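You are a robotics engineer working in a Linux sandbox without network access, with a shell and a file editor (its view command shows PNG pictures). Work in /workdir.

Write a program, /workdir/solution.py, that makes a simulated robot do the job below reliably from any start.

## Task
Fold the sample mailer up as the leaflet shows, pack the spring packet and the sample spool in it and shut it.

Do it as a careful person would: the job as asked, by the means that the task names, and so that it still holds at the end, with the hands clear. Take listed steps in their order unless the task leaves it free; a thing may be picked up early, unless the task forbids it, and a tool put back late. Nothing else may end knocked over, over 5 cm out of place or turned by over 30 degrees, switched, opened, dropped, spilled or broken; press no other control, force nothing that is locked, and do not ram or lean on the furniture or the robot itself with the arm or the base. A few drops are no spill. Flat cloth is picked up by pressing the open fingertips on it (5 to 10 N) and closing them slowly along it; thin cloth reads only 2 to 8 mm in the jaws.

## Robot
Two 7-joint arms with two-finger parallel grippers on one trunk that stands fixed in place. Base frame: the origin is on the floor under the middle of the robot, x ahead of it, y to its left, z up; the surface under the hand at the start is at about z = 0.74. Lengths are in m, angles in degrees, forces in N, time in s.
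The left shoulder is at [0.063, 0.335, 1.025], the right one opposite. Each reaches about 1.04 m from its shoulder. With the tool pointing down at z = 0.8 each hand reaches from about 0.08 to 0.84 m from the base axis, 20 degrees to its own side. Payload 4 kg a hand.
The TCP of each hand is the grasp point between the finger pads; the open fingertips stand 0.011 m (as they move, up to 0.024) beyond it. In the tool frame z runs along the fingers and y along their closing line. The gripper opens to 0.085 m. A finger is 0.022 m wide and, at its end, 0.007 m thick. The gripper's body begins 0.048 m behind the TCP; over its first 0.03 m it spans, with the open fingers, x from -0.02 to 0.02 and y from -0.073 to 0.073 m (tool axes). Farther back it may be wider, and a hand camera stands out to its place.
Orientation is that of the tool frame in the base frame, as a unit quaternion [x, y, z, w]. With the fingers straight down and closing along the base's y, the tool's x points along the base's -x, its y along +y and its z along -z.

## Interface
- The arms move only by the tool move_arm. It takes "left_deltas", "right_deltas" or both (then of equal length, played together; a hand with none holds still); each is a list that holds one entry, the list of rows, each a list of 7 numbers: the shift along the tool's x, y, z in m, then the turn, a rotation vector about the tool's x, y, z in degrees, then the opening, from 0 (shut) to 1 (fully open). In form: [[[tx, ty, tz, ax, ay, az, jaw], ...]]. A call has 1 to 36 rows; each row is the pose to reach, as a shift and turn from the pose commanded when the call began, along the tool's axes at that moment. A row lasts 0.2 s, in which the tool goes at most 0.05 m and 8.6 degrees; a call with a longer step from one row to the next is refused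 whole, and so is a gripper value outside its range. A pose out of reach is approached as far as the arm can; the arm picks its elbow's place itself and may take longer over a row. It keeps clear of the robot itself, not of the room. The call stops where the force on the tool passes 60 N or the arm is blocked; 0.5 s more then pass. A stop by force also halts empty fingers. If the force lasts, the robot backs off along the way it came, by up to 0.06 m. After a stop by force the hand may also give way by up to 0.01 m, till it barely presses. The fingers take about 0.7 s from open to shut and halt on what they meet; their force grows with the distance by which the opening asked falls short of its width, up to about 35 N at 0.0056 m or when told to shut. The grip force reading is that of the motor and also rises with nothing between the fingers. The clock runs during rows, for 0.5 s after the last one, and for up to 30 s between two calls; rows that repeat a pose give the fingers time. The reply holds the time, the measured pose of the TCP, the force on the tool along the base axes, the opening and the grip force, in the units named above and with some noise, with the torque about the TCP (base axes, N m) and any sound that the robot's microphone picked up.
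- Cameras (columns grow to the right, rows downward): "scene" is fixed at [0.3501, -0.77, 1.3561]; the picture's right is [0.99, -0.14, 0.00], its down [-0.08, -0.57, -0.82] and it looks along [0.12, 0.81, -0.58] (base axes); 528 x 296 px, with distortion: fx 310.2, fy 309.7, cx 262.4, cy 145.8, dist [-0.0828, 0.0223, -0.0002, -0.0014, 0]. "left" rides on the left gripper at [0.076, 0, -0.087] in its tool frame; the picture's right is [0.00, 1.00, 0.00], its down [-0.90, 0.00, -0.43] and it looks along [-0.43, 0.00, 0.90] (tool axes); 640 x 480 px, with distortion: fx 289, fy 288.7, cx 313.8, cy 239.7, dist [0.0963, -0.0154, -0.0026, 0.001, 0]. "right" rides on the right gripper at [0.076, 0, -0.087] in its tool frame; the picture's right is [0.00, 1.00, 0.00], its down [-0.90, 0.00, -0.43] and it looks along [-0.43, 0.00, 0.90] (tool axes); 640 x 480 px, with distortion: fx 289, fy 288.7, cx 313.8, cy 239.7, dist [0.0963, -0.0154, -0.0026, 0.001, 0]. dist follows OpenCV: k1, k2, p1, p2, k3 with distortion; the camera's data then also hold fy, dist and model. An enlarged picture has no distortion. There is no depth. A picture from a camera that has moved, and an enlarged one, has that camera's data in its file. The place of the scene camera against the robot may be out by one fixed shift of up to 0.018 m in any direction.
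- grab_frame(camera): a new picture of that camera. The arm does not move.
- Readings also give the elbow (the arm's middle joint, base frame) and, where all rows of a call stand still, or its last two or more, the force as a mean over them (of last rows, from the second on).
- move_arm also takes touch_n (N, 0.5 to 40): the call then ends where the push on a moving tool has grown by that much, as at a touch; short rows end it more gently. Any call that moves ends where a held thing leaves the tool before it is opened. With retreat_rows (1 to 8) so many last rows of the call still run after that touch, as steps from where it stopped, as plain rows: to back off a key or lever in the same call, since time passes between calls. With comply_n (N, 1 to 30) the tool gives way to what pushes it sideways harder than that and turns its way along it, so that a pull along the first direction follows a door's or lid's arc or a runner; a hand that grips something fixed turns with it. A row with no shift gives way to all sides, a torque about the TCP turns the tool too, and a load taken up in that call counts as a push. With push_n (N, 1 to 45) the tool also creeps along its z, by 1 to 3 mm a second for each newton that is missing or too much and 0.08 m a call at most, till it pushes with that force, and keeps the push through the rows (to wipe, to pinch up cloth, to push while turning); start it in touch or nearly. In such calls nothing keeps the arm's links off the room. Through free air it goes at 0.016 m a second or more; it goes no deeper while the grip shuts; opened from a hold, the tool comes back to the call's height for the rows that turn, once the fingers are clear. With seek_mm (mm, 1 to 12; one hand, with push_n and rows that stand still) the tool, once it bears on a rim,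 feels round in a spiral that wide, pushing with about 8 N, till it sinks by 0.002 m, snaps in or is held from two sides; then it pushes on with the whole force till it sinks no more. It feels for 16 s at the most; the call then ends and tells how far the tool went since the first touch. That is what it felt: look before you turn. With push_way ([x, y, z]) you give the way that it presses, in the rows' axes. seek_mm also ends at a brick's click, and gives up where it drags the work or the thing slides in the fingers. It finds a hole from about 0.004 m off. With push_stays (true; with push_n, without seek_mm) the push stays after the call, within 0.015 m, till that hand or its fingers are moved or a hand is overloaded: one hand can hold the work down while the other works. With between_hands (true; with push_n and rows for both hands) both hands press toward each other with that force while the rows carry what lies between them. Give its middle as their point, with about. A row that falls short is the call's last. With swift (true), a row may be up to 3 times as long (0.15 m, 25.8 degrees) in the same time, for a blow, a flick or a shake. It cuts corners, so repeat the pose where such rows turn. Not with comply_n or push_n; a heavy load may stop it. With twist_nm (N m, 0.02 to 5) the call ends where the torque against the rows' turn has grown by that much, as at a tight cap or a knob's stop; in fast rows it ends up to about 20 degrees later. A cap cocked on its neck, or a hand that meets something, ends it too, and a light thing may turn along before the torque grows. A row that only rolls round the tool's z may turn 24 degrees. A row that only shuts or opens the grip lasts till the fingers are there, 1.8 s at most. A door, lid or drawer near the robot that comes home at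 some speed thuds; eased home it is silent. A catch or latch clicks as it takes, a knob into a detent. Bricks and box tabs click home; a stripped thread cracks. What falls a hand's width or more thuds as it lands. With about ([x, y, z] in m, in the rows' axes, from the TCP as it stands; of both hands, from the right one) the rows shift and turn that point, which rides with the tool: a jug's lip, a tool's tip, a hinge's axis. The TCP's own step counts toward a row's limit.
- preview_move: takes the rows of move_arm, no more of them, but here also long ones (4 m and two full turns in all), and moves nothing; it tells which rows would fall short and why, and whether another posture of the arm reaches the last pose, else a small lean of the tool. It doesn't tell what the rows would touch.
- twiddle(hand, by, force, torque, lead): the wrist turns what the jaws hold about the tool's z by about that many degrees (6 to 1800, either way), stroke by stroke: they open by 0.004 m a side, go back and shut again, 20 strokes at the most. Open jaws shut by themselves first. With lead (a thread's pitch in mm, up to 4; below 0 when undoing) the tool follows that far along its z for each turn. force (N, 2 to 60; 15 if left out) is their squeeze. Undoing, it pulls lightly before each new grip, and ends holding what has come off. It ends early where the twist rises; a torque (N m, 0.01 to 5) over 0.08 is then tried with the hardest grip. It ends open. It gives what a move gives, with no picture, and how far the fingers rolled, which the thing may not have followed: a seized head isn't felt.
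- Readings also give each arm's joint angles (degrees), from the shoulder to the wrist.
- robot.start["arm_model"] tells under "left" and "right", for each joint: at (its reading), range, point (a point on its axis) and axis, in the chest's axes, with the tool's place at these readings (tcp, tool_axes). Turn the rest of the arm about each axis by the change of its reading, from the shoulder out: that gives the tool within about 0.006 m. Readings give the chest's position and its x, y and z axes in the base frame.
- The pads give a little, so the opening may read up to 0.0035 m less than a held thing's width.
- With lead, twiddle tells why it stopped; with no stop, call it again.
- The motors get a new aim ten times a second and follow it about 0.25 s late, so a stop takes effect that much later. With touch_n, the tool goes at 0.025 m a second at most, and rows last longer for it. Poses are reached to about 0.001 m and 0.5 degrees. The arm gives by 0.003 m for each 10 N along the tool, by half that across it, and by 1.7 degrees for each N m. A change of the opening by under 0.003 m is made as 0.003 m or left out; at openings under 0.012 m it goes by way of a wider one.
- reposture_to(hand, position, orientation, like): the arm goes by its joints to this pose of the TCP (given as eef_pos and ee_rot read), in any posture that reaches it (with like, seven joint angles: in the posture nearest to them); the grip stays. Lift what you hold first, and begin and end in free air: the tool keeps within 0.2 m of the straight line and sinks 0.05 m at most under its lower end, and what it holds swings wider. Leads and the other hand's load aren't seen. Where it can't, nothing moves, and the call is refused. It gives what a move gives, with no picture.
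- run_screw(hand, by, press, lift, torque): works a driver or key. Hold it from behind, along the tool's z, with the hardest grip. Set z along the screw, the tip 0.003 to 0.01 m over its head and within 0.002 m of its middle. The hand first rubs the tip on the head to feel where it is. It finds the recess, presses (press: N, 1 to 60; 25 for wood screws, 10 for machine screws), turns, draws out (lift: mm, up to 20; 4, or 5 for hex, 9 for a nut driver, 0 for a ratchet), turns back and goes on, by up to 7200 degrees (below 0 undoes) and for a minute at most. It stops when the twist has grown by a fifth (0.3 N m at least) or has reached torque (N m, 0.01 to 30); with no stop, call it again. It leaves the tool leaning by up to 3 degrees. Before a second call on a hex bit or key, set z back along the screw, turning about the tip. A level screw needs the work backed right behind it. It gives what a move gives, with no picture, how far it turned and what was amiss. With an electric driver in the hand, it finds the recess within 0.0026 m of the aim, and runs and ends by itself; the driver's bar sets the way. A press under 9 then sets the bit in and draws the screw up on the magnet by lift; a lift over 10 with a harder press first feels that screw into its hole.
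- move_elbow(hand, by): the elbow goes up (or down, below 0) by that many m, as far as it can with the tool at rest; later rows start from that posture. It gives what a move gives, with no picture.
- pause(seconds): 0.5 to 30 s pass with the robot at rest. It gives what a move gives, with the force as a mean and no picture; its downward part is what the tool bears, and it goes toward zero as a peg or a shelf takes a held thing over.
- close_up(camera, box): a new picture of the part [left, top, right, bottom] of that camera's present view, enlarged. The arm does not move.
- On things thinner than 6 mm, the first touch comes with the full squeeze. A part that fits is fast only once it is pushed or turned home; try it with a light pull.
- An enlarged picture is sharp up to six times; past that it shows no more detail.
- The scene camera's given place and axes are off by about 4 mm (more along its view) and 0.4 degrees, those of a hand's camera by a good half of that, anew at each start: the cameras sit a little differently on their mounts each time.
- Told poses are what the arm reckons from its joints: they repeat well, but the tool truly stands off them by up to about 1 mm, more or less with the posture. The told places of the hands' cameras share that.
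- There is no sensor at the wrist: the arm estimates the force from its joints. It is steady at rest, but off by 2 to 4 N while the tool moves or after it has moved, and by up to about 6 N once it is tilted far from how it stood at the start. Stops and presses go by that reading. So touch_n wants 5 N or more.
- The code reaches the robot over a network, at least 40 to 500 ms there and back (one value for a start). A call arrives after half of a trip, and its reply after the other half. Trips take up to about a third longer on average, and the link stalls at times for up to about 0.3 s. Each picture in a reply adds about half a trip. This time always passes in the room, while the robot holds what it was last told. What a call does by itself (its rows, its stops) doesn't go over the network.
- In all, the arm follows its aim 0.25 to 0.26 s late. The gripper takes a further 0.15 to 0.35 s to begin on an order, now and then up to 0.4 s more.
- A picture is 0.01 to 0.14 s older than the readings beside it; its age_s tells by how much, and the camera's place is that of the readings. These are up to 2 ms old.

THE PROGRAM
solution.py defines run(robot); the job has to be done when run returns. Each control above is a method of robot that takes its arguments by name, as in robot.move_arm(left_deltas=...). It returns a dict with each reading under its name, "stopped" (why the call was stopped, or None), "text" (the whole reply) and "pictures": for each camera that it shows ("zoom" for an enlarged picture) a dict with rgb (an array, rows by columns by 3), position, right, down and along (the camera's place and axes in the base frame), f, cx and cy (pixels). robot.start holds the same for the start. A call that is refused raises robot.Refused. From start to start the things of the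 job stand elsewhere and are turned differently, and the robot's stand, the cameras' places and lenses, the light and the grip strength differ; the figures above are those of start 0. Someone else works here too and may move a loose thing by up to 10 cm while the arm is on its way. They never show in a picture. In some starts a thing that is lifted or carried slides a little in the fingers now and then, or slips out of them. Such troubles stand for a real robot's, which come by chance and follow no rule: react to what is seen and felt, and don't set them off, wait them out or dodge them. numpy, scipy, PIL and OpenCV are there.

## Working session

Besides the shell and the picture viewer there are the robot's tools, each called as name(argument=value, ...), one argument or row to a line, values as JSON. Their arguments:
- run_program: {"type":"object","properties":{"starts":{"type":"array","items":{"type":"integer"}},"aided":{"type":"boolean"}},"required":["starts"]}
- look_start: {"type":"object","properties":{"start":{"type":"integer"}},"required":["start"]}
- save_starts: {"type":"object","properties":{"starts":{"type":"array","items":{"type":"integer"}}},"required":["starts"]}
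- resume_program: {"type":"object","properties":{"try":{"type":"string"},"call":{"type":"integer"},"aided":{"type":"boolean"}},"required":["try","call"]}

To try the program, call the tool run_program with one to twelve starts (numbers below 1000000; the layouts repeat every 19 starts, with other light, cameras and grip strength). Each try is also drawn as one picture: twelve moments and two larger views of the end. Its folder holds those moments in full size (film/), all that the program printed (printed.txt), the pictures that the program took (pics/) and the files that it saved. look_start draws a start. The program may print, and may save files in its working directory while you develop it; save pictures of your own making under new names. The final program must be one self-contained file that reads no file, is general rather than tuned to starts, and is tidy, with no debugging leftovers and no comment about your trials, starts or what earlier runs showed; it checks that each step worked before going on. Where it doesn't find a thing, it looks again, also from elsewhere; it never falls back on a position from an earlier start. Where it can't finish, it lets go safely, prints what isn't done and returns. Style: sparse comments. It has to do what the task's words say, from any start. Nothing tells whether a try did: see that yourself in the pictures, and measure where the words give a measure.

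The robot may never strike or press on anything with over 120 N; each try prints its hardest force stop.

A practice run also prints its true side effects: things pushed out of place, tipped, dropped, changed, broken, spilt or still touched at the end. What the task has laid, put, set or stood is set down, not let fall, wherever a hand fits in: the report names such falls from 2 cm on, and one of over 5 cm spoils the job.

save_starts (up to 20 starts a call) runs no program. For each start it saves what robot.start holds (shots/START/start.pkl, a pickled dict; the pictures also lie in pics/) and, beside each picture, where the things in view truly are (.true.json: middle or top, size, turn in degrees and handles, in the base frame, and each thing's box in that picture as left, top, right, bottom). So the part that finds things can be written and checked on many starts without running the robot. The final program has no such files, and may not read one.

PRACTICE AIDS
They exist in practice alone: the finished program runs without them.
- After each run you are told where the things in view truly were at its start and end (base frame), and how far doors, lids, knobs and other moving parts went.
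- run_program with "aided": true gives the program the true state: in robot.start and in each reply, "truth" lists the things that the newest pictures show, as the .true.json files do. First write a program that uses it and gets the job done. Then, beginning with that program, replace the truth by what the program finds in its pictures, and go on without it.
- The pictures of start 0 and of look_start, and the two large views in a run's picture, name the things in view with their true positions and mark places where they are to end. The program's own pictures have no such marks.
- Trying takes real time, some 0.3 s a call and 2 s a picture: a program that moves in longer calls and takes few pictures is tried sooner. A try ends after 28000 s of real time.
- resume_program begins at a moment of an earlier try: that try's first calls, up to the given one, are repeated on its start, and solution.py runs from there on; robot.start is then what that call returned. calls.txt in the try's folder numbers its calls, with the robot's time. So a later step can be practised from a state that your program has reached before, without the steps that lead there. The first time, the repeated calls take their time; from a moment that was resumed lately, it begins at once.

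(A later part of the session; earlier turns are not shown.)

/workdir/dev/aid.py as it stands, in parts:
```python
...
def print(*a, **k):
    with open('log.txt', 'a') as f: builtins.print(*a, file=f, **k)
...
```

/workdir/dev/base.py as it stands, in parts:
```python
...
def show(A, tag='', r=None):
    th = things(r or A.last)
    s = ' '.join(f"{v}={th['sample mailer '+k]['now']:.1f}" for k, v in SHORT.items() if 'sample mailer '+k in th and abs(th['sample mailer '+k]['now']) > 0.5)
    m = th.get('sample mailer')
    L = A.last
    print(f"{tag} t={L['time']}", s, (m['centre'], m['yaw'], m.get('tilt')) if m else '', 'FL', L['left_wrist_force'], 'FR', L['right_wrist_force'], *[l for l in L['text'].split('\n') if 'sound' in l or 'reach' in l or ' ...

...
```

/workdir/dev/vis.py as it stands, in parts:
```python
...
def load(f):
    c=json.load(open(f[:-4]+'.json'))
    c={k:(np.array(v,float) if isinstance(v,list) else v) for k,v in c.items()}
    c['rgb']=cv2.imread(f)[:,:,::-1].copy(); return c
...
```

View /workdir/runs/041_start9/film.png

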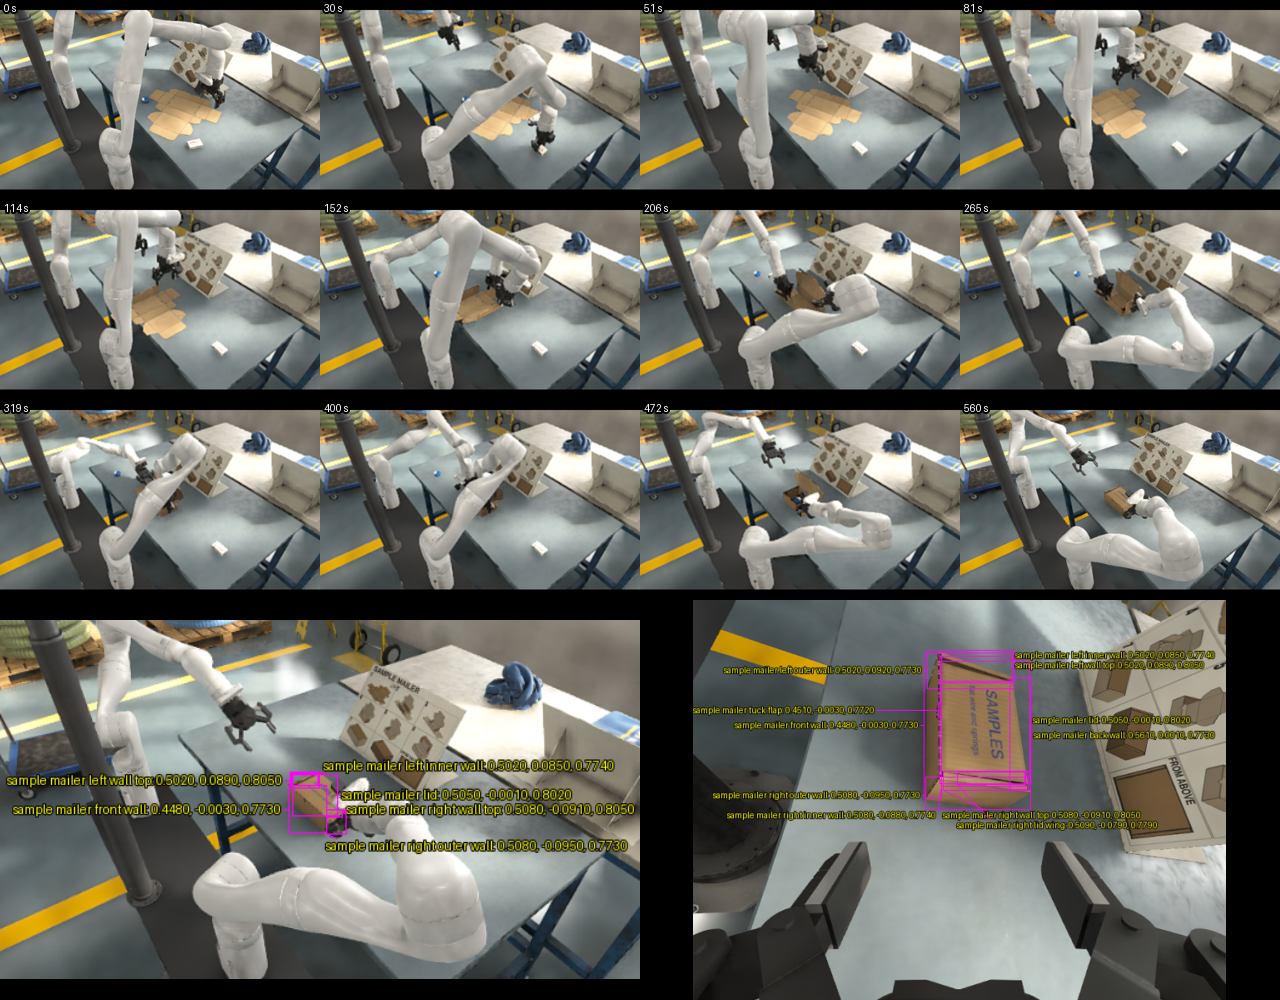

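```bash
cd /workdir; for s in 9 17; do echo == $s; grep -v '^$' runs/041_start$s/log.txt | grep -v 'left the tool' | grep -v unseen | cut -c1-150; done
```

```text
== 9
picked t=25  off [0. 0. 0.]  FL 0 1 2 FR 1 0 -2 g 85.0 41.0
picked t=39  off [ 0.  -0.1 -0. ]  FL 1 -1 0 FR 1 0 -1 g 50.9 85.0
turned t=64  off [ 0.2 -0.4 -0.1]  FL 1 0 -1 FR 1 -1 -1 g 0.0 0.0
lifted t=90 F=25 off [-0.5  0.3 -0.3]  FL 1 1 1 FR 17 -6 46 g 0.0 85.0
over t=107 F=148 lfe=-33 rfe=-33 off [-0.7  0.8 -0.1]  FL -6 0 6 FR 16 -5 45 g 0.0 85.0
front t=110 F=88 lfe=-16 rfe=-16 off [-0.8  0.8 -0.1]  FL 1 0 1 FR 16 -5 45 g 0.0 85.0
tuck t=126 K=24 off [ 1.1  1.5 -0.2]  FL -16 -4 42 FR 0 0 0 g 85.0 0.0
pinched t=132 K=90 off [ 1.3  1.5 -0.2]  FL -16 -4 42 FR 5 3 0 g 85.0 3.0
raised t=140 B=41 L=3 K=45 off [0.4 0.6 0. ]  FL -2 -4 34 FR -4 -1 -3 g 85.0 3.0
over t=180 B=150 lbe=-34 rbe=-34 L=1 K=39 off [-0.6  2.8 -0.5]  FL -4 -8 33 FR 2 -2 10 g 85.0 0.0
back t=183 B=90 lbe=-17 rbe=-17 off [-0.6  2.8 -0.5]  FL -5 -8 33 FR 1 -2 0 g 85.0 0.0
taken t=206 F=87 B=85 off [1.3 0.3 0.6]  FL 1 -1 3 FR 2 -1 1 g 2.7 85.0
ear t=214 B=84 rbe=160 off [-0.4 -0.4 -0. ]  FL 0 -1 2 FR 0 -3 1 g 2.7 12.9
ear t=223 B=82 rfe=168 rbe=85 off [ 0.8 -0.8 -0.6]  FL 2 -2 2 FR 0 1 -1 g 3.0 12.2
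under t=233 F=75 rfe=89 lbe=-15 lO=2 rO=1 off [ 1.8 -1.5 -0.1] tilt 12 FL 1 -2 3 FR 3 -2 -1 g 2.7 0.0
under t=246 rO=28 rT=1 rI=1 off [ 2.1 -1.3  0. ] tilt 12 FL 0 0 1 FR 2 -2 2 g 2.7 0.0
square t=260 F=87 B=88 off [ 0.9 -0.3  0. ]  FL 0 1 2 FR -1 -2 1 g 2.7 40.3
flat t=269 B=87 rfe=90 rbe=90 rO=90 rT=99 rI=11 off [ 0.8 -0.3 -0. ]  FL 0 1 1 FR 2 -1 5 g 2.7 45.6
down t=272 rI=57 off [ 0.4 -0.3  0.1]  FL 1 1 0 FR 3 0 4 g 2.7 33.1
seat t=276 rT=71 rI=109 off [ 0.6 -2.5 -0.4]  FL -1 -3 2 FR 3 1 2 g 2.7 9.5
   ! 284.1 heard: click, click
seat t=286 F=89 B=88 rT=87 rI=93 off [-0.4 -1.1 -0.2] tilt 1 FL -2 -1 2 FR 4 2 0 g 2.7 11.0
let go t=288  off [ 0.3 -0.1  0.1] tilt 2 FL 0 -1 0 FR 1 0 -1 g 2.7 27.4
taken t=303 rI=94 off [-0.6 -0.6  0.4] tilt 1 FL 1 0 2 FR 1 0 -1 g 23.9 9.1
ear t=317 lbe=170 lO=0 off [-0.   0.5 -0.6] tilt 1 FL 0 -1 2 FR 1 0 0 g 12.2 9.1
ear t=326 lfe=162 lbe=93 off [-0.4 -1.5  0.2] tilt 1 FL 1 2 3 FR 1 -1 0 g 12.5 9.1
under t=336  off [ 2.4 -0.7  0.4] tilt 9 FL 0 0 4 FR 2 0 -2 g 0.0 9.1
under t=349 lO=28 lT=1 lI=1 off [ 2.3 -1.   0.6] tilt 9 FL 0 0 4 FR 0 -1 -1 g 0.0 9.1
square t=363 L=-0 off [0. 0. 0.] tilt 2 FL 0 -1 4 FR 0 0 0 g 39.9 9.1
flat t=373 lfe=90 lO=90 lT=99 lI=10 off [ 0.5 -0.8  0.1] tilt 1 FL 0 0 6 FR 1 0 0 g 44.5 9.1
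down t=376 lI=56 off [ 0.1 -0.   0. ] tilt 2 FL -1 -1 4 FR 2 0 -1 g 33.8 9.1
seat t=379 lbe=90 lT=70 lI=108 off [ 0.8 -1.8  0.8] tilt 2 FL -1 2 2 FR 4 0 0 g 11.8 9.1
seat t=388  off [  0.7 -10.3   3.5] tilt 1 FL -3 6 4 FR 4 -4 1 g 12.2 9.5
seat t=391 lT=75 lI=106 off [  0.1 -10.3   2.9] tilt 1 FL -3 6 3 FR 2 -7 1 g 9.9 9.5
seat t=400 lT=87 lI=92 off [ 0.5  0.4 -0.1]  FL 1 0 2 FR 1 -1 0 g 11.0 9.1
let go t=404  off [ 0.8  0.5 -0.2]  FL 0 1 0 FR 1 -1 0 g 27.4 9.1
picked t=423 B=89 off [-0.1  0.1  0.1]  FL 1 0 1 FR 2 0 -3 g 85.0 41.0
lowered t=432 rI=92 off [ 0.1 -0.   0. ]  FL 1 0 1 FR 2 0 0 g 85.0 41.0
picked t=446  off [ 0.1 -0.   0. ]  FL 1 0 0 FR 0 -1 1 g 52.1 84.7
lowered t=456  off [-0.1  0.1  0.1]  FL 1 0 1 FR 1 -1 1 g 52.1 84.7
taken t=469  off [-0.6 -0.3 -0.5]  FL 1 0 0 FR 1 -2 1 g 85.0 3.0
wing t=486 F=90 lW=172 off [0.6 0.9 0.1]  FL 1 -2 5 FR -2 -2 2 g 7.2 2.7
taken t=498 lW=101 off [ 0.7 -1.1  0. ]  FL -1 -1 3 FR 0 -1 0 g 2.7 23.6
wing t=512 rW=172 off [-1.2  1.7  0.5]  FL -1 0 3 FR 1 -5 0 g 3.0 7.2
tuck t=524 L=4 rW=101 K=101 off [0.2 0.7 0.5]  FL 1 0 3 FR -1 -1 4 g 2.7 0.0
half t=536 L=34 K=90 off [ 0.8  0.  -0.1]  FL 1 0 3 FR -2 -2 5 g 2.7 66.1
edge t=542 B=91 L=61 K=106 off [0.6 5.6 2. ]  FL 0 0 3 FR 0 -4 5 g 0.0 50.5
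in t=544 L=66 K=104 off [0.6 6.1 1.8]  FL -1 0 3 FR -1 -1 6 g 0.0 53.2
held t=549 L=71 K=103 off [0.7 5.9 1.7]  FL 0 0 3 FR 0 -2 -1 g 0.0 85.0
pressed t=557 L=91 K=88 off [0.7 5.9 1.7]  FL -1 -2 7 FR 0 -2 -1 g 0.0 85.0
DONE t=560  off [0. 0. 0.]  FL 0 0 3 FR 1 -2 0 g 85.0 85.0
== 17
picked t=28  off [0. 0. 0.]  FL 0 1 1 FR 2 1 0 g 85.0 41.3
picked t=46  off [-0.  -0.1  0. ]  FL -1 0 -1 FR 2 -1 0 g 51.2 82.8
turned t=77  off [0.2 0.  0. ]  FL 0 0 0 FR 2 1 1 g 0.0 0.0
lifted t=111 F=24 off [ 0.  -0.1 -0.1]  FL 0 1 0 FR 18 -6 45 g 0.0 85.0
over t=129 F=149 lfe=-36 rfe=-36 off [-0.6  0.2 -0.2]  FL -7 -2 8 FR 17 -6 44 g 0.0 85.0
front t=132 F=89 lfe=-18 rfe=-18 off [-0.7  0.4 -0.2]  FL 2 0 0 FR 16 -6 44 g 0.0 85.0
tuck t=151 K=25 off [1.3 0.4 0.1]  FL -16 -5 42 FR 1 2 -2 g 85.0 0.0
pinched t=158 K=90 off [1.3 0.4 0.1]  FL -16 -4 42 FR 4 0 -1 g 85.0 2.9
raised t=167 B=39 L=4 K=47 off [ 0.8  0.4 -0.1]  FL -4 -7 36 FR 0 -1 0 g 85.0 2.9
over t=209 B=148 lbe=-28 rbe=-28 L=1 K=38 off [-0.7  2.7 -0.6]  FL -4 -10 33 FR 3 -2 11 g 85.0 0.0
back t=213 B=89 lbe=-14 rbe=-14 off [-0.8  2.9 -0.6]  FL -5 -10 34 FR 4 0 -1 g 85.0 0.0
taken t=239 F=87 B=83 off [ 0.6 -0.2  0.2]  FL -2 0 0 FR 2 0 -2 g 2.9 85.0
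ear t=249 B=84 rbe=165 L=0 off [-0.2 -0.6  0.1]  FL 0 1 -1 FR 2 0 0 g 2.9 10.3
ear t=259 B=81 rfe=164 rbe=91 off [ 0.7 -1.3 -0.8]  FL 2 -2 1 FR 2 3 -2 g 3.2 12.4
under t=270 F=76 rfe=87 lO=2 rO=2 off [ 2.  -1.2  0.2] tilt 12 FL 0 -1 -1 FR 4 2 -2 g 2.9 0.0
under t=286 rO=28 rT=1 rI=1 off [ 1.8 -1.4  0. ] tilt 12 FL 0 0 -2 FR 5 -2 -2 g 2.9 0.0
square t=302 F=87 B=88 lO=1 off [0.1 0.  0. ]  FL 0 0 -1 FR 3 0 -2 g 2.9 40.4
flat t=312 B=87 rfe=90 rO=90 rT=99 rI=10 off [-0.4 -0.2  0. ]  FL 0 0 0 FR 2 0 4 g 2.9 45.1
down t=316 rbe=90 rI=57 off [-0.1 -0.2 -0.1]  FL 0 0 2 FR 3 1 1 g 2.9 34.0
seat t=319 rT=70 rI=107 off [ 0.9 -2.2 -0.8]  FL 1 -3 -2 FR -1 3 2 g 3.2 13.2
seat t=330 F=88 rI=108 off [ 0.9 -6.6 -1.9]  FL -3 -6 1 FR 5 7 2 g 3.2 12.0
seat t=332 rT=76 rI=104 off [ 0.6 -5.4 -1.2]  FL -3 -4 2 FR 4 5 3 g 3.2 9.6
seat t=343 B=88 rO=90 rT=88 rI=92 off [-0.4 -0.8 -0.1] tilt 1 FL 0 0 -1 FR 4 2 0 g 2.9 11.2
let go t=346  off [-0.3 -1.  -0.1] tilt 1 FL 0 0 0 FR 1 -1 0 g 2.9 27.1
taken t=362 rI=93 off [-0.2 -0.2  0. ] tilt 1 FL 1 -1 -1 FR 2 1 3 g 24.0 9.2
ear t=376 lbe=165 off [-0.3  1.  -0.8] tilt 1 FL 1 -3 0 FR 1 4 2 g 12.0 9.2
ear t=386 lfe=166 lbe=90 off [-0.3 -1.5  0.3] tilt 1 FL 0 1 -1 FR 1 -2 0 g 12.4 9.2
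under t=397  off [ 2.5 -0.5  0.2] tilt 9 FL 0 -1 1 FR 2 0 1 g 0.0 9.2
under t=413 lO=28 lT=1 lI=1 off [ 2.2 -0.5  0.7] tilt 9 FL -1 -1 0 FR 1 0 0 g 0.0 9.2
square t=433 lW=-1 off [0. 0. 0.] tilt 1 FL 2 -1 -2 FR 3 2 0 g 40.0 9.2
flat t=443 lfe=90 lO=90 lT=99 lI=11 off [ 0.1 -0.5 -0.2]  FL -1 0 4 FR 4 2 -1 g 45.6 9.2
down t=447 lI=56 off [ 0.1 -0.2 -0.2]  FL -1 1 4 FR 4 2 1 g 34.0 9.2
seat t=450 lT=70 lI=105 off [-0.5 -1.8  0.6]  FL 1 2 2 FR 2 -2 1 g 14.4 9.2
seat t=461 lT=70 lI=109 off [  0.  -11.5   4.7]  FL -2 7 1 FR 6 -5 2 g 12.7 10.3
seat t=463 lT=74 lI=106 off [ -0.9 -10.8   3.8]  FL -4 6 5 FR 2 -6 3 g 10.3 10.3
   ! 471.4 heard: click, click
seat t=474 lT=88 lI=92 off [-0.3 -1.5  0.4]  FL -2 3 1 FR 3 -2 0 g 11.5 9.6
let go t=476  off [-0.3 -0.8  0.1]  FL -1 1 0 FR 1 -1 1 g 27.6 9.2
picked t=500 F=89 B=89 off [ 0. -0. -0.]  FL 0 0 0 FR 0 0 0 g 85.0 41.5
lowered t=512  off [-0.1  0.2 -0.2]  FL 0 0 0 FR 1 1 0 g 85.0 41.5
picked t=530  off [-0.1  0.2 -0.2]  FL -1 0 -1 FR 2 0 0 g 52.0 84.8
lowered t=542  off [ 0. -0. -0.]  FL -2 0 0 FR 2 1 0 g 52.0 84.8
taken t=557  off [-0.1 -2.7 -0.1]  FL -1 0 0 FR 3 0 0 g 84.8 3.2
wing t=576 lW=172 off [ 2.   1.4 -0.9]  FL 1 -2 -1 FR 4 1 1 g 7.2 3.2
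taken t=592 lW=102 off [ 0.3 -2.6 -0.3]  FL 1 -2 1 FR 5 3 0 g 2.9 24.0
wing t=609 rW=172 off [-0.3  0.5  0.1]  FL 0 -2 1 FR 4 1 0 g 2.9 7.2
tuck t=622 L=3 rW=102 K=102 off [0. 0. 0.]  FL 0 0 0 FR 4 3 4 g 2.9 0.0
half t=636 F=90 L=33 K=91 off [ 0.7 -0.8 -0.8]  FL 1 -2 0 FR 3 3 4 g 2.9 65.5
edge t=643 B=91 L=61 K=108 off [1.1 4.2 1.1]  FL 0 -1 0 FR 4 0 3 g 0.0 51.6
in t=645 L=66 K=104 off [1.1 5.3 1.4]  FL 0 -1 0 FR 4 2 2 g 0.0 54.8
held t=651 F=89 L=71 K=103 off [2.  5.2 1.2]  FL 1 0 4 FR 3 0 -2 g 0.0 85.0
pressed t=660 L=92 K=88 off [2.  5.2 1.2]  FL -1 -2 9 FR 3 1 -1 g 0.0 85.0
DONE t=665  off [0. 0. 0.]  FL 1 -1 1 FR 3 2 1 g 84.8 85.0
```

```bash
cd /workdir; awk '/^picked t=439/,/^taken t=520/' runs/041_start2/log.txt | cut -c1-260; grep -n '' runs/041_start2/calls.txt | sed -n '158,182p' | cut -c1-200; ls runs/041_start2 | tr '\n' ' '
```

```text
picked t=439  off [-0.1 -0.1  0.1]  FL 0 0 2 FR -2 0 1 g 51.4 85.0
   ! 441.9 stopped in row 5 (left hand): the held thing left the tool; the commanded pose is now the measured one
UPSET stopped in row 5 (left hand): the held thing left the tool; the commanded pose is now the measured one t=442  off [-0.2 -0.2  0.1]  FL 0 1 1 FR -2 0 1 g 47.7 85.0
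   unseen back
picked t=457  off [-0.1 -0.1  0.1]  FL 0 0 4 FR -2 -2 1 g 51.1 85.0
UPSET nothing between the fingers t=466  off [0. 0. 0.]  FL 0 0 2 FR -2 -2 1 g 48.5 85.0
   unseen back
picked t=480  off [-0.1 -0.1  0.1]  FL 1 1 -1 FR -1 -1 2 g 51.4 85.0
   ! 483.9 stopped in row 10 (left hand): the held thing left the tool; the commanded pose is now the measured one
UPSET stopped in row 10 (left hand): the held thing left the tool; the commanded pose is now the measured one t=484  off [-0.3 -0.3  0.1]  FL 1 1 2 FR -1 -1 2 g 48.5 85.0
   unseen back
picked t=497  off [-0.2 -0.2  0. ]  FL 1 -1 1 FR -1 0 2 g 51.1 85.0
lowered t=507  off [-0.  -0.1 -0.1]  FL -1 0 0 FR -1 0 2 g 51.1 85.0
   unseen back
taken t=520  off [ 0.2  0.3 -0.1]  FL -1 0 -1 FR -2 -5 3 g 85.0 3.3
158:158 436.7 s move_arm
159:159 436.8 s grab_frame
160:160 439.4 s move_arm
161:161 440.4 s move_arm
162:162 441.9 s move_arm
163:163 444.2 s move_arm
164:164 447.4 s move_arm
165:165 447.5 s grab_frame
166:166 447.6 s grab_frame
167:167 450.3 s move_arm
168:168 454.1 s move_arm
169:169 454.2 s grab_frame
170:170 457.4 s move_arm
171:171 459.2 s move_arm
172:172 466.1 s move_arm
173:173 466.2 s grab_frame
174:174 469.2 s move_arm
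175:175 471.9 s move_arm
176:176 472.0 s grab_frame
177:177 472.1 s grab_frame
178:178 474.1 s move_arm
179:179 477.9 s move_arm
180:180 477.9 s grab_frame
181:181 480.5 s move_arm
182:182 481.5 s move_arm
calls.txt film film.png log.txt look_01.pkl look_02.pkl look_03.pkl look_04.pkl look_05.pkl look_06.pkl look_07.pkl look_08.pkl look_09.pkl look_10.pkl look_11.pkl look_12.pkl look_13.pkl look_14.pkl look_15.pkl look_16.pkl look_17.pkl look_18.pkl look_19.pkl look_20.pkl look_21.pkl look_22.pkl look_23.pkl look_24.pkl look_25.pkl look_26.pkl look_27.pkl look_28.pkl look_29.pkl look_30.pkl look_31.pkl look_32.pkl look_33.pkl look_34.pkl look_35.pkl look_36.pkl look_37.pkl look_38.pkl look_39.pkl look_40.pkl look_41.pkl look_42.pkl look_43.pkl look_44.pkl look_45.pkl look_46.pkl look_47.pkl pics printed.txt solution.py 
```

```bash
cd /workdir/dev; cat vis.py mont.py; python3 - <<'E'
import pickle,glob,numpy as np
for f in sorted(glob.glob('../runs/041_start2/look_*.pkl')):
    d=pickle.load(open(f,'rb')); s=d['truth'].get('sample spool')
    print(f[-6:-4],d['kind'],d['hands'],round(d['reply']['time']),(np.round([-1000*s['centre'][1],1000*s['centre'][0],1000*s['centre'][2]-740]),s.get('tilt')) if s and 28<int(f[-6:-4])<43 else '')
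print({k:(v if k!='rgb' else v.shape) for k,v in d['pics'][0].items()})
E
```

```text
import json,cv2,numpy as np
def load(f):
    c=json.load(open(f[:-4]+'.json'))
    c={k:(np.array(v,float) if isinstance(v,list) else v) for k,v in c.items()}
    c['rgb']=cv2.imread(f)[:,:,::-1].copy(); return c
def project(c,P):
    d=np.asarray(P,float)-c['position']
    z=d@c['along']; x=d@c['right']/z; y=d@c['down']/z
    if 'dist' in c:
        k1,k2,p1,p2,k3=c['dist']; r=x*x+y*y; g=1+k1*r+k2*r*r+k3*r**3
        x,y=x*g+2*p1*x*y+p2*(r+2*x*x), y*g+p1*(r+2*y*y)+2*p2*x*y
    return np.stack([c['cx']+c['f']*x,c['cy']+c.get('fy',c['f'])*y],-1)
def rect(c,o,yaw,x0,x1,y0,y1,res,z):
    a=np.radians(yaw); X,Y=np.meshgrid(np.arange(x0,x1,res),np.arange(y1,y0,-res))
    P=np.stack([o[0]+X*np.cos(a)-Y*np.sin(a),o[1]+X*np.sin(a)+Y*np.cos(a),X*0+z],-1)
    uv=project(c,P).astype(np.float32)
    return cv2.remap(c['rgb'],uv[...,0],uv[...,1],cv2.INTER_CUBIC)
import sys,cv2,glob,numpy as np,os
# usage: mont.py out cols scale files...
out,cols,sc=sys.argv[1],int(sys.argv[2]),float(sys.argv[3])
ims=[]
for f in sys.argv[4:]:
    flip=f.endswith(':f'); f=f[:-2] if flip else f
    im=cv2.imread(f)
    if flip: im=im[::-1,::-1].copy()
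    W,H=int(640*sc),int(480*sc)
    k=min(W/im.shape[1],H/im.shape[0])
    im=cv2.resize(im,None,fx=k,fy=k,interpolation=cv2.INTER_AREA if k<1 else cv2.INTER_CUBIC)[:H,:W]
    c=np.zeros((H,W,3),np.uint8); c[:im.shape[0],:im.shape[1]]=im
    cv2.putText(c,os.path.basename(f)[:-4],(4,14),0,0.45,(0,255,255),1)
    ims.append(c)
while len(ims)%cols: ims.append(ims[0]*0)
cv2.imwrite(out,np.vstack([np.hstack(ims[i:i+cols]) for i in range(0,len(ims),cols)]))
01 survey [1, -1] 16 
02 seek [1] 19 
03 seek [1] 28 
04 seek [-1] 31 
05 seek [-1] 43 
06 survey [1, -1] 45 
07 confirm [1, -1] 49 
08 survey_across [1, -1] 62 
09 calibrate [1, -1] 66 
10 calibrate [1, -1] 69 
11 survey_across [1, -1] 76 
12 confirm [1] 79 
13 survey_across [1, -1] 108 
14 confirm [-1] 115 
15 survey_across [1, -1] 140 
16 confirm [1] 146 
17 survey_across [1, -1] 182 
18 view [-1] 200 
19 view [-1] 222 
20 view [-1] 236 
21 view [-1] 249 
22 view [-1] 287 
23 view [1] 303 
24 view [1] 324 
25 view [1] 338 
26 view [1] 351 
27 view [1] 401 
28 survey_inside [1, -1] 408 
29 seek [1] 414 (array([-450.,  440.,    9.]), 0)
30 put_in [-1] 423 (array([-450.,  440.,    9.]), 0)
31 survey_inside [1, -1] 431 (array([-450.,  440.,    9.]), 0)
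32 seek [-1] 437 (array([-450.,  440.,    9.]), 0)
33 survey_inside [1, -1] 447 (array([-426.,  447.,    9.]), 0)
34 seek [-1] 454 (array([-426.,  447.,    9.]), 0)
35 put_in [1] 466 (array([-432.,  413.,    9.]), 0)
36 survey_inside [1, -1] 472 (array([-432.,  413.,    9.]), 0)
37 seek [-1] 478 (array([-432.,  413.,    9.]), 0)
38 survey_inside [1, -1] 488 (array([-357.,  444.,    9.]), 0)
39 seek [-1] 494 (array([-357.,  444.,    9.]), 0)
40 put_in [1] 504 (array([-18., 486.,  83.]), 11)
41 survey_inside [1, -1] 512 (array([-30., 504.,  12.]), 0)
42 view [-1] 523 (array([-31., 504.,  12.]), 0)
43 view [-1] 540 
44 view [1] 550 
45 view [1] 567 
46 view [1] 579 
47 look [1, -1] 610 
{'position': array([ 0.3857, -0.2235,  1.0225]), 'right': array([0.9326, 0.0074, 0.3608]), 'down': array([ 0.1504, -0.9168, -0.3701]), 'along': array([ 0.328 ,  0.3995, -0.8561]), 'f': 289.0, 'cx': 313.8, 'cy': 239.7, 'fy': 288.7, 'dist': array([ 0.0963, -0.0154, -0.0026,  0.001 ,  0.    ]), 'model': 'radial', 'age_s': 0.034, 'rgb': (480, 640, 3)}
```

```bash
cd /workdir/dev; cat > show.py <<'E'
import sys,pickle,cv2,numpy as np
# show.py out cols scale run:look:pic[:x0,y0,x1,y1] ...
out,cols,sc=sys.argv[1],int(sys.argv[2]),float(sys.argv[3]); ims=[]
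import glob
for a in sys.argv[4:]:
    p=a.split(':'); d=pickle.load(open(glob.glob(f'/workdir/runs/{p[0].replace("_","_start")}/look_{int(p[1]):02d}.pkl')[0],'rb'))
    im=d['pics'][int(p[2]) if len(p)>2 else 0]['rgb'][:,:,::-1]
    if len(p)>3: x0,y0,x1,y1=map(int,p[3].split(',')); im=im[y0:y1,x0:x1]
    im=cv2.resize(im,(int(640*sc),int(480*sc)),interpolation=cv2.INTER_AREA if im.shape[1]>640*sc else cv2.INTER_CUBIC)
    cv2.putText(im,':'.join(p[:3])+' '+d['kind'],(4,14),0,0.45,(0,255,255),1); ims.append(im)
while len(ims)%cols: ims.append(ims[0]*0)
cv2.imwrite(out,np.vstack([np.hstack(ims[i:i+cols]) for i in range(0,len(ims),cols)]))
E
python3 - <<'E'
import pickle,glob,numpy as np
for f in sorted(glob.glob('../runs/041_start*/look_*.pkl')):
    d=pickle.load(open(f,'rb'))
    if d['kind']=='put_in':
        for n in ('sample spool','spring packet'):
            s=d['truth'].get(n)
            if s and s['centre'][2]>0.78: print(f,n,np.round([-1000*s['centre'][1],1000*s['centre'][0],1000*s['centre'][2]-740]),s.get('tilt'),d['reply']['left_gripper_force'],d['reply']['right_gripper_force'])
E
python3 show.py /tmp/a.png 3 0.7 041_2:40 041_2:30 041_2:41:0 041_2:41:1 041_2:32 041_2:29
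```

```text
../runs/041_start17/look_30.pkl spring packet [ 24. 488.  84.] 11 0.0 9.5
../runs/041_start17/look_33.pkl sample spool [-19. 485.  85.] 11 19.0 0.1
../runs/041_start2/look_30.pkl spring packet [ 25. 489.  83.] 11 0.1 12.9
../runs/041_start2/look_40.pkl sample spool [-18. 486.  83.] 11 17.3 0.1
../runs/041_start5/look_29.pkl spring packet [ 24. 488.  85.] 11 0.0 12.3
../runs/041_start5/look_32.pkl sample spool [-20. 487.  84.] 11 20.2 0.1
../runs/041_start9/look_30.pkl spring packet [ 23. 488.  82.] 11 0.0 16.0
../runs/041_start9/look_33.pkl sample spool [-20. 488.  82.] 11 17.9 0.0
```

View /tmp/a.png

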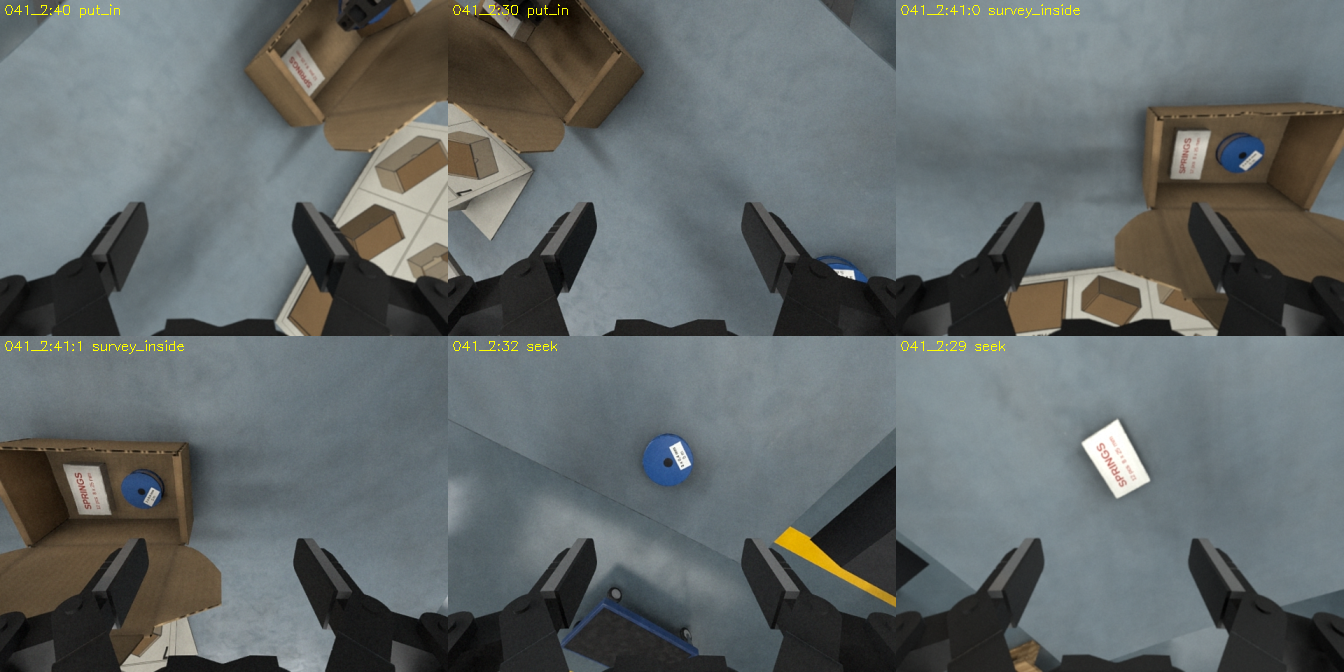

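```bash
cd /workdir/dev; python3 show.py /tmp/a.png 4 0.55 041_17:1:0 041_17:1:1 041_17:7:0 041_17:7:1 041_17:8:0 041_17:8:1 041_17:9:0 041_17:10:0 041_17:12 041_17:13:0 041_17:13:1 041_17:14 041_17:15:0 041_17:15:1 041_17:16 041_17:17:0;  python3 show.py /tmp/b.png 4 0.55 041_17:17:1 041_17:18 041_17:19 041_17:21 041_17:22 041_17:23 041_17:24 041_17:26 041_17:27 041_17:28:0 041_17:35 041_17:36 041_17:38 041_17:39 041_17:40:0 041_5:39:1
```

```text
(no output)
```

View /tmp/a.png

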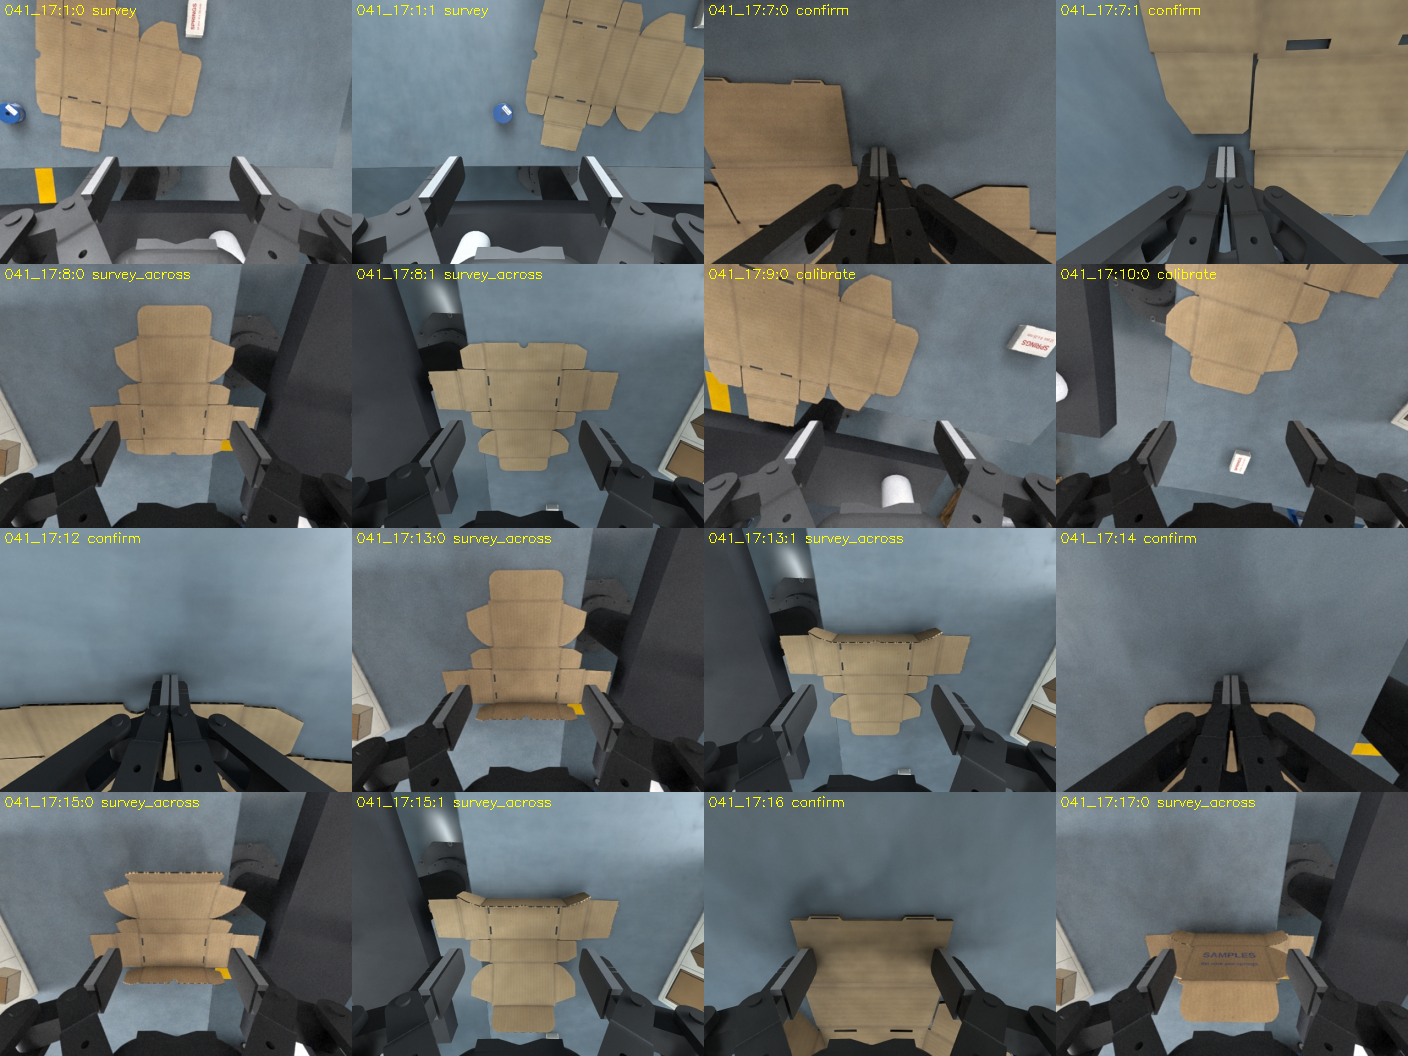

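View /tmp/b.png

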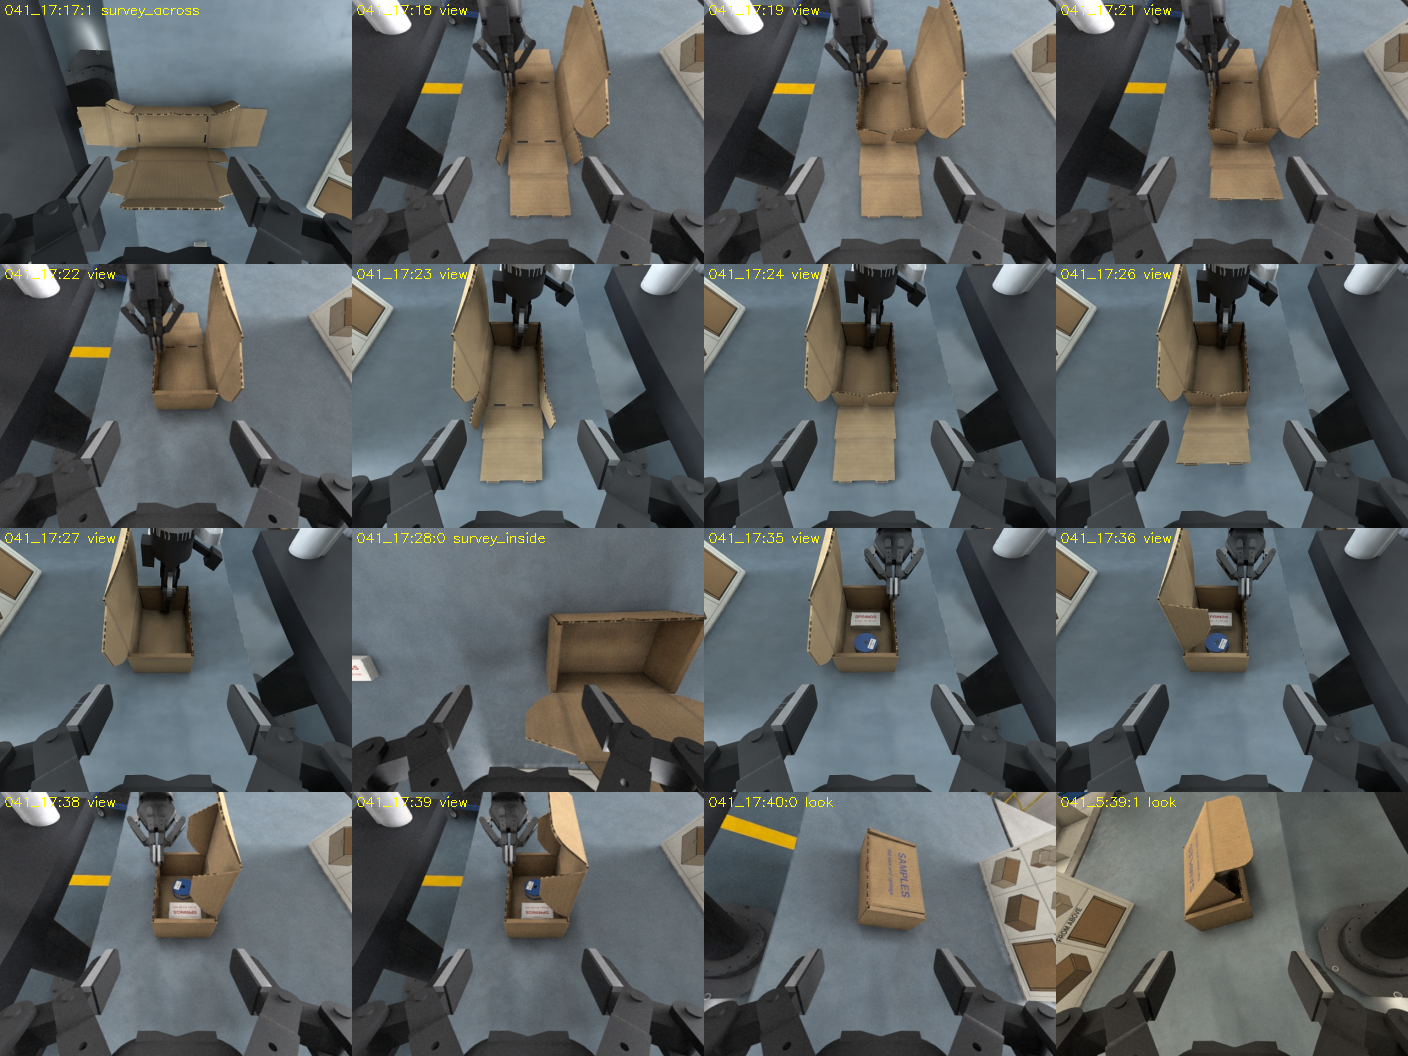

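```bash
cd /workdir/dev; cat sim.py; cat ed.py; cat rm.py; ls -la /tmp/*.pkl /tmp/*.np* 2>/dev/null | tail; grep -n "def " fake.py
```

```text
import sys, pickle, time, mujoco
from fake import Fake, LONG
for f in ('p_arms','p_model','p_noeyes','p_fold'): exec(open(f+'.py').read())
np.set_printoptions(precision=1, suppress=True, linewidth=200)
def unit(v): v=np.asarray(v,float); return v/np.linalg.norm(v)
exec(open('kin.py').read())
ST = pickle.load(open('../shots/1/start.pkl','rb'))
KIN = {h: Kin(ST['arm_model'][h], np.array(ST['chest position'])) for h in ('left','right')}
PANEL_OF = {k: v.replace(' wall', '').replace('lid wing', 'wing').replace(' flap', '') for k, v in LONG.items()}
def segdist(a,b,c,d):
    u=np.linspace(0,1,12)[:,None]; return np.linalg.norm((a+(b-a)*u)[:,None]-(c+(d-c)*u)[None],axis=2).min()
class Sim(Job):
    quiet = False
    def __init__(self, load=None, err=(0,0,0), **kw):
        self.r = r = Fake(**{'box':(0.46,0,-90),**kw}); self.err = np.array(err,float)
        if load: r.load(f'/tmp/{load}.pkl')
        super().__init__(r); self.look(); self.k = 0; self.gapmin = 999
        self.q = {h: np.array(ST[h+'_joint angles'])*[1,1,1,1,1,1,0] for h in KIN}
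        if load:
            self.arms.at, self.arms.aim, self.q, self.side, g = pickle.load(open(f'/tmp/{load}.arm','rb'))
            self.grip = next((x for x in (FRONT_GRIP, WALL_GRIP, CORNER_GRIP) if g is not None and x[0] == g[0]), None)
        G = {h:[g for g in range(r.m.ngeom) if r.m.geom(g).name.startswith(h)] for h in KIN}; step = r.step
        def st(*a):
            step(*a)
            if not self.quiet:
                x=r.d.geom_xpos; rb=r.m.geom_rbound
                for i in G['left']:
                    for j in G['right']:
                        if np.linalg.norm(x[i]-x[j])-rb[i]-rb[j] < min(0.05,self.gapmin/1000): self.gapmin=min(self.gapmin,1000*mujoco.mj_geomDistance(r.m,r.d,i,j,0.2,None) or 999)
        r.step = st
    def keep(self, f):
        self.r.save(f'/tmp/{f}.pkl'); pickle.dump((self.arms.at,self.arms.aim,self.q,self.side,self.grip),open(f'/tmp/{f}.arm','wb'))
    def true_place(self, n='base'):
        b = self.r.d.body(n); return np.array([-b.xpos[1]*1000, b.xpos[0]*1000, wrap(np.degrees(np.arctan2(b.xmat[3], b.xmat[0]))+90)])
    def look(self, *a, **k):
        self.place = self.true_place() + self.err; self.angles.update({PANEL_OF[k]: v for k, v in self.r.angles().items()})
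        self.items = {PACKET: self.true_place('packet'), SPOOL: self.true_place('spool')}
    def confirm(self, *a): pass
    def home(self, hand): self.arms.move({hand: [way(250 * hand, 450, 330, 90, (0, -15), 85)]})
    def note(self, tag):
        r = self.r
        if self.quiet: r.snap(tag, True); return
        bad = {}; arm = 999
        for _, to in r.rows[self.k:]:
            for h,(p,R,j) in to.items():
                self.q[h], e = KIN[h].ik(p,R,self.q[h]); mg = np.minimum(self.q[h]-KIN[h].lim[:,0],KIN[h].lim[:,1]-self.q[h])
                if e>0.5 or mg.min()<4: bad[h]=(round(e),self.q[h].round().astype(int).tolist())
            P=[KIN[h].fk(self.q[h])[3] for h in KIN]; arm=min(arm,1000*segdist(P[0][3],P[0][5],P[1][3],P[1][5])-95)
        self.k = len(r.rows); now = r.angles(); was = self.__dict__.setdefault('was', {})
        new = {k: v for k, v in now.items() if abs(v - was.get(k, 0)) > 1.5}; was.update(new)
        print(f'{tag} t={r.d.time:.0f}', ' '.join(f'{k}={v:.0f}' for k,v in new.items()), 'off',self.true_place()-self.place+self.err, 'tilt %.0f'%np.degrees(np.arccos(min(1,r.d.body('base').xmat[8]))), f'peak {r.peak:.0f} hands {self.gapmin:.0f} arms {arm:.0f}', 'LOCK'*int(r.d.eq_active[-2:].sum()), bad or '')
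        r.peak=0; self.gapmin=999; r.snap(tag)
"""usage: python3 ed.py file < text ; replaces (or appends) the methods/functions given in text"""
import sys,re
f=sys.argv[1]; s=open(f).read(); new=sys.stdin.read()
ind=re.match(r'\n*( *)',new).group(1)
blocks=re.split(r'\n\n+(?=%s(?:def |@|class ))'%ind,new.strip('\n'))
for b in blocks:
    name=re.search(r'(?:def|class) (\w+)',b).group(1)
    m=re.search(r'^(%s@\w+\n)?%s(def|class) %s\b.*\n((%s .*|)\n)*'%(ind,ind,name,ind),s+'\n',re.M)
    gap='\n\n' if ind else '\n\n\n'
    s=s[:m.start()]+b+gap+s[m.end():] if m else s.rstrip('\n')+gap+b+'\n'
open(f,'w').write(s.rstrip('\n')+'\n')
import sys,re
f=sys.argv[1]; s=open(f).read()+'\n'
for n in sys.argv[2:]:
    s,k=re.subn(r'(?m)^(    @\w+\n)?    def %s\(.*\n((     .*|)\n)*'%n,'',s); assert k==1,n
open(f,'w').write(s.rstrip('\n')+'\n')
-rw-r--r-- 1 agent agent 2856 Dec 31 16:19 /tmp/ears.pkl
-rw-r--r-- 1 agent agent 2822 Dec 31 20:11 /tmp/flat.pkl
-rw-r--r-- 1 agent agent 2856 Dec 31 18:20 /tmp/one.pkl
-rw-r--r-- 1 agent agent 2822 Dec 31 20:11 /tmp/packed.pkl
-rw-r--r-- 1 agent agent 2856 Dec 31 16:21 /tmp/raised.pkl
-rw-r--r-- 1 agent agent 2822 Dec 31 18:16 /tmp/turned.pkl
-rw-r--r-- 1 agent agent 2822 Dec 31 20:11 /tmp/two.pkl
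-rw-r--r-- 1 agent agent 2822 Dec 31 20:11 /tmp/walls.pkl
-rw-r--r-- 1 agent agent 2822 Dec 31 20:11 /tmp/wings.pkl
7:def jaw_angle(gap): return np.arcsin(0.037 / 0.0575) - np.arcsin((0.037 - (0.0854 - gap) / 2) / 0.0575)
10:    def __init__(self, box=(0.45, 0, -90), edge=0.3, ratio=0.55, stiff=1.0, packet=(0.45, -0.42, 0), spool=(0.45, 0.42, 0), **kw):
22:    def put(self, h, p, R, j):
25:    def bend(self, **kw):
28:    def creases(self):
41:    def local(self, p):
43:    def force(self, h):
45:    def contacts(self, least=0.3):
53:    def step(self, t, to={}, stop=None):
68:    def move_arm(self, left_deltas=None, right_deltas=None, touch_n=None, **kw):
85:    def pause(self, seconds): self.step(min(seconds, 1)); return self.reply()
86:    def grab_frame(self, camera): return self.reply()
87:    def angles(self): return dict(zip(self.names, np.degrees(self.d.qpos[self.qa])))
88:    def reply(self, stopped=None):
97:    def snap(self, tag, quiet=False):
103:    def film(self, out, views=((200, 30),), pick=None, cols=4, span=0.36, off=(0, 0, 0.05), W=400, H=330):
110:    def save(self, f):
112:    def load(self, f):
```

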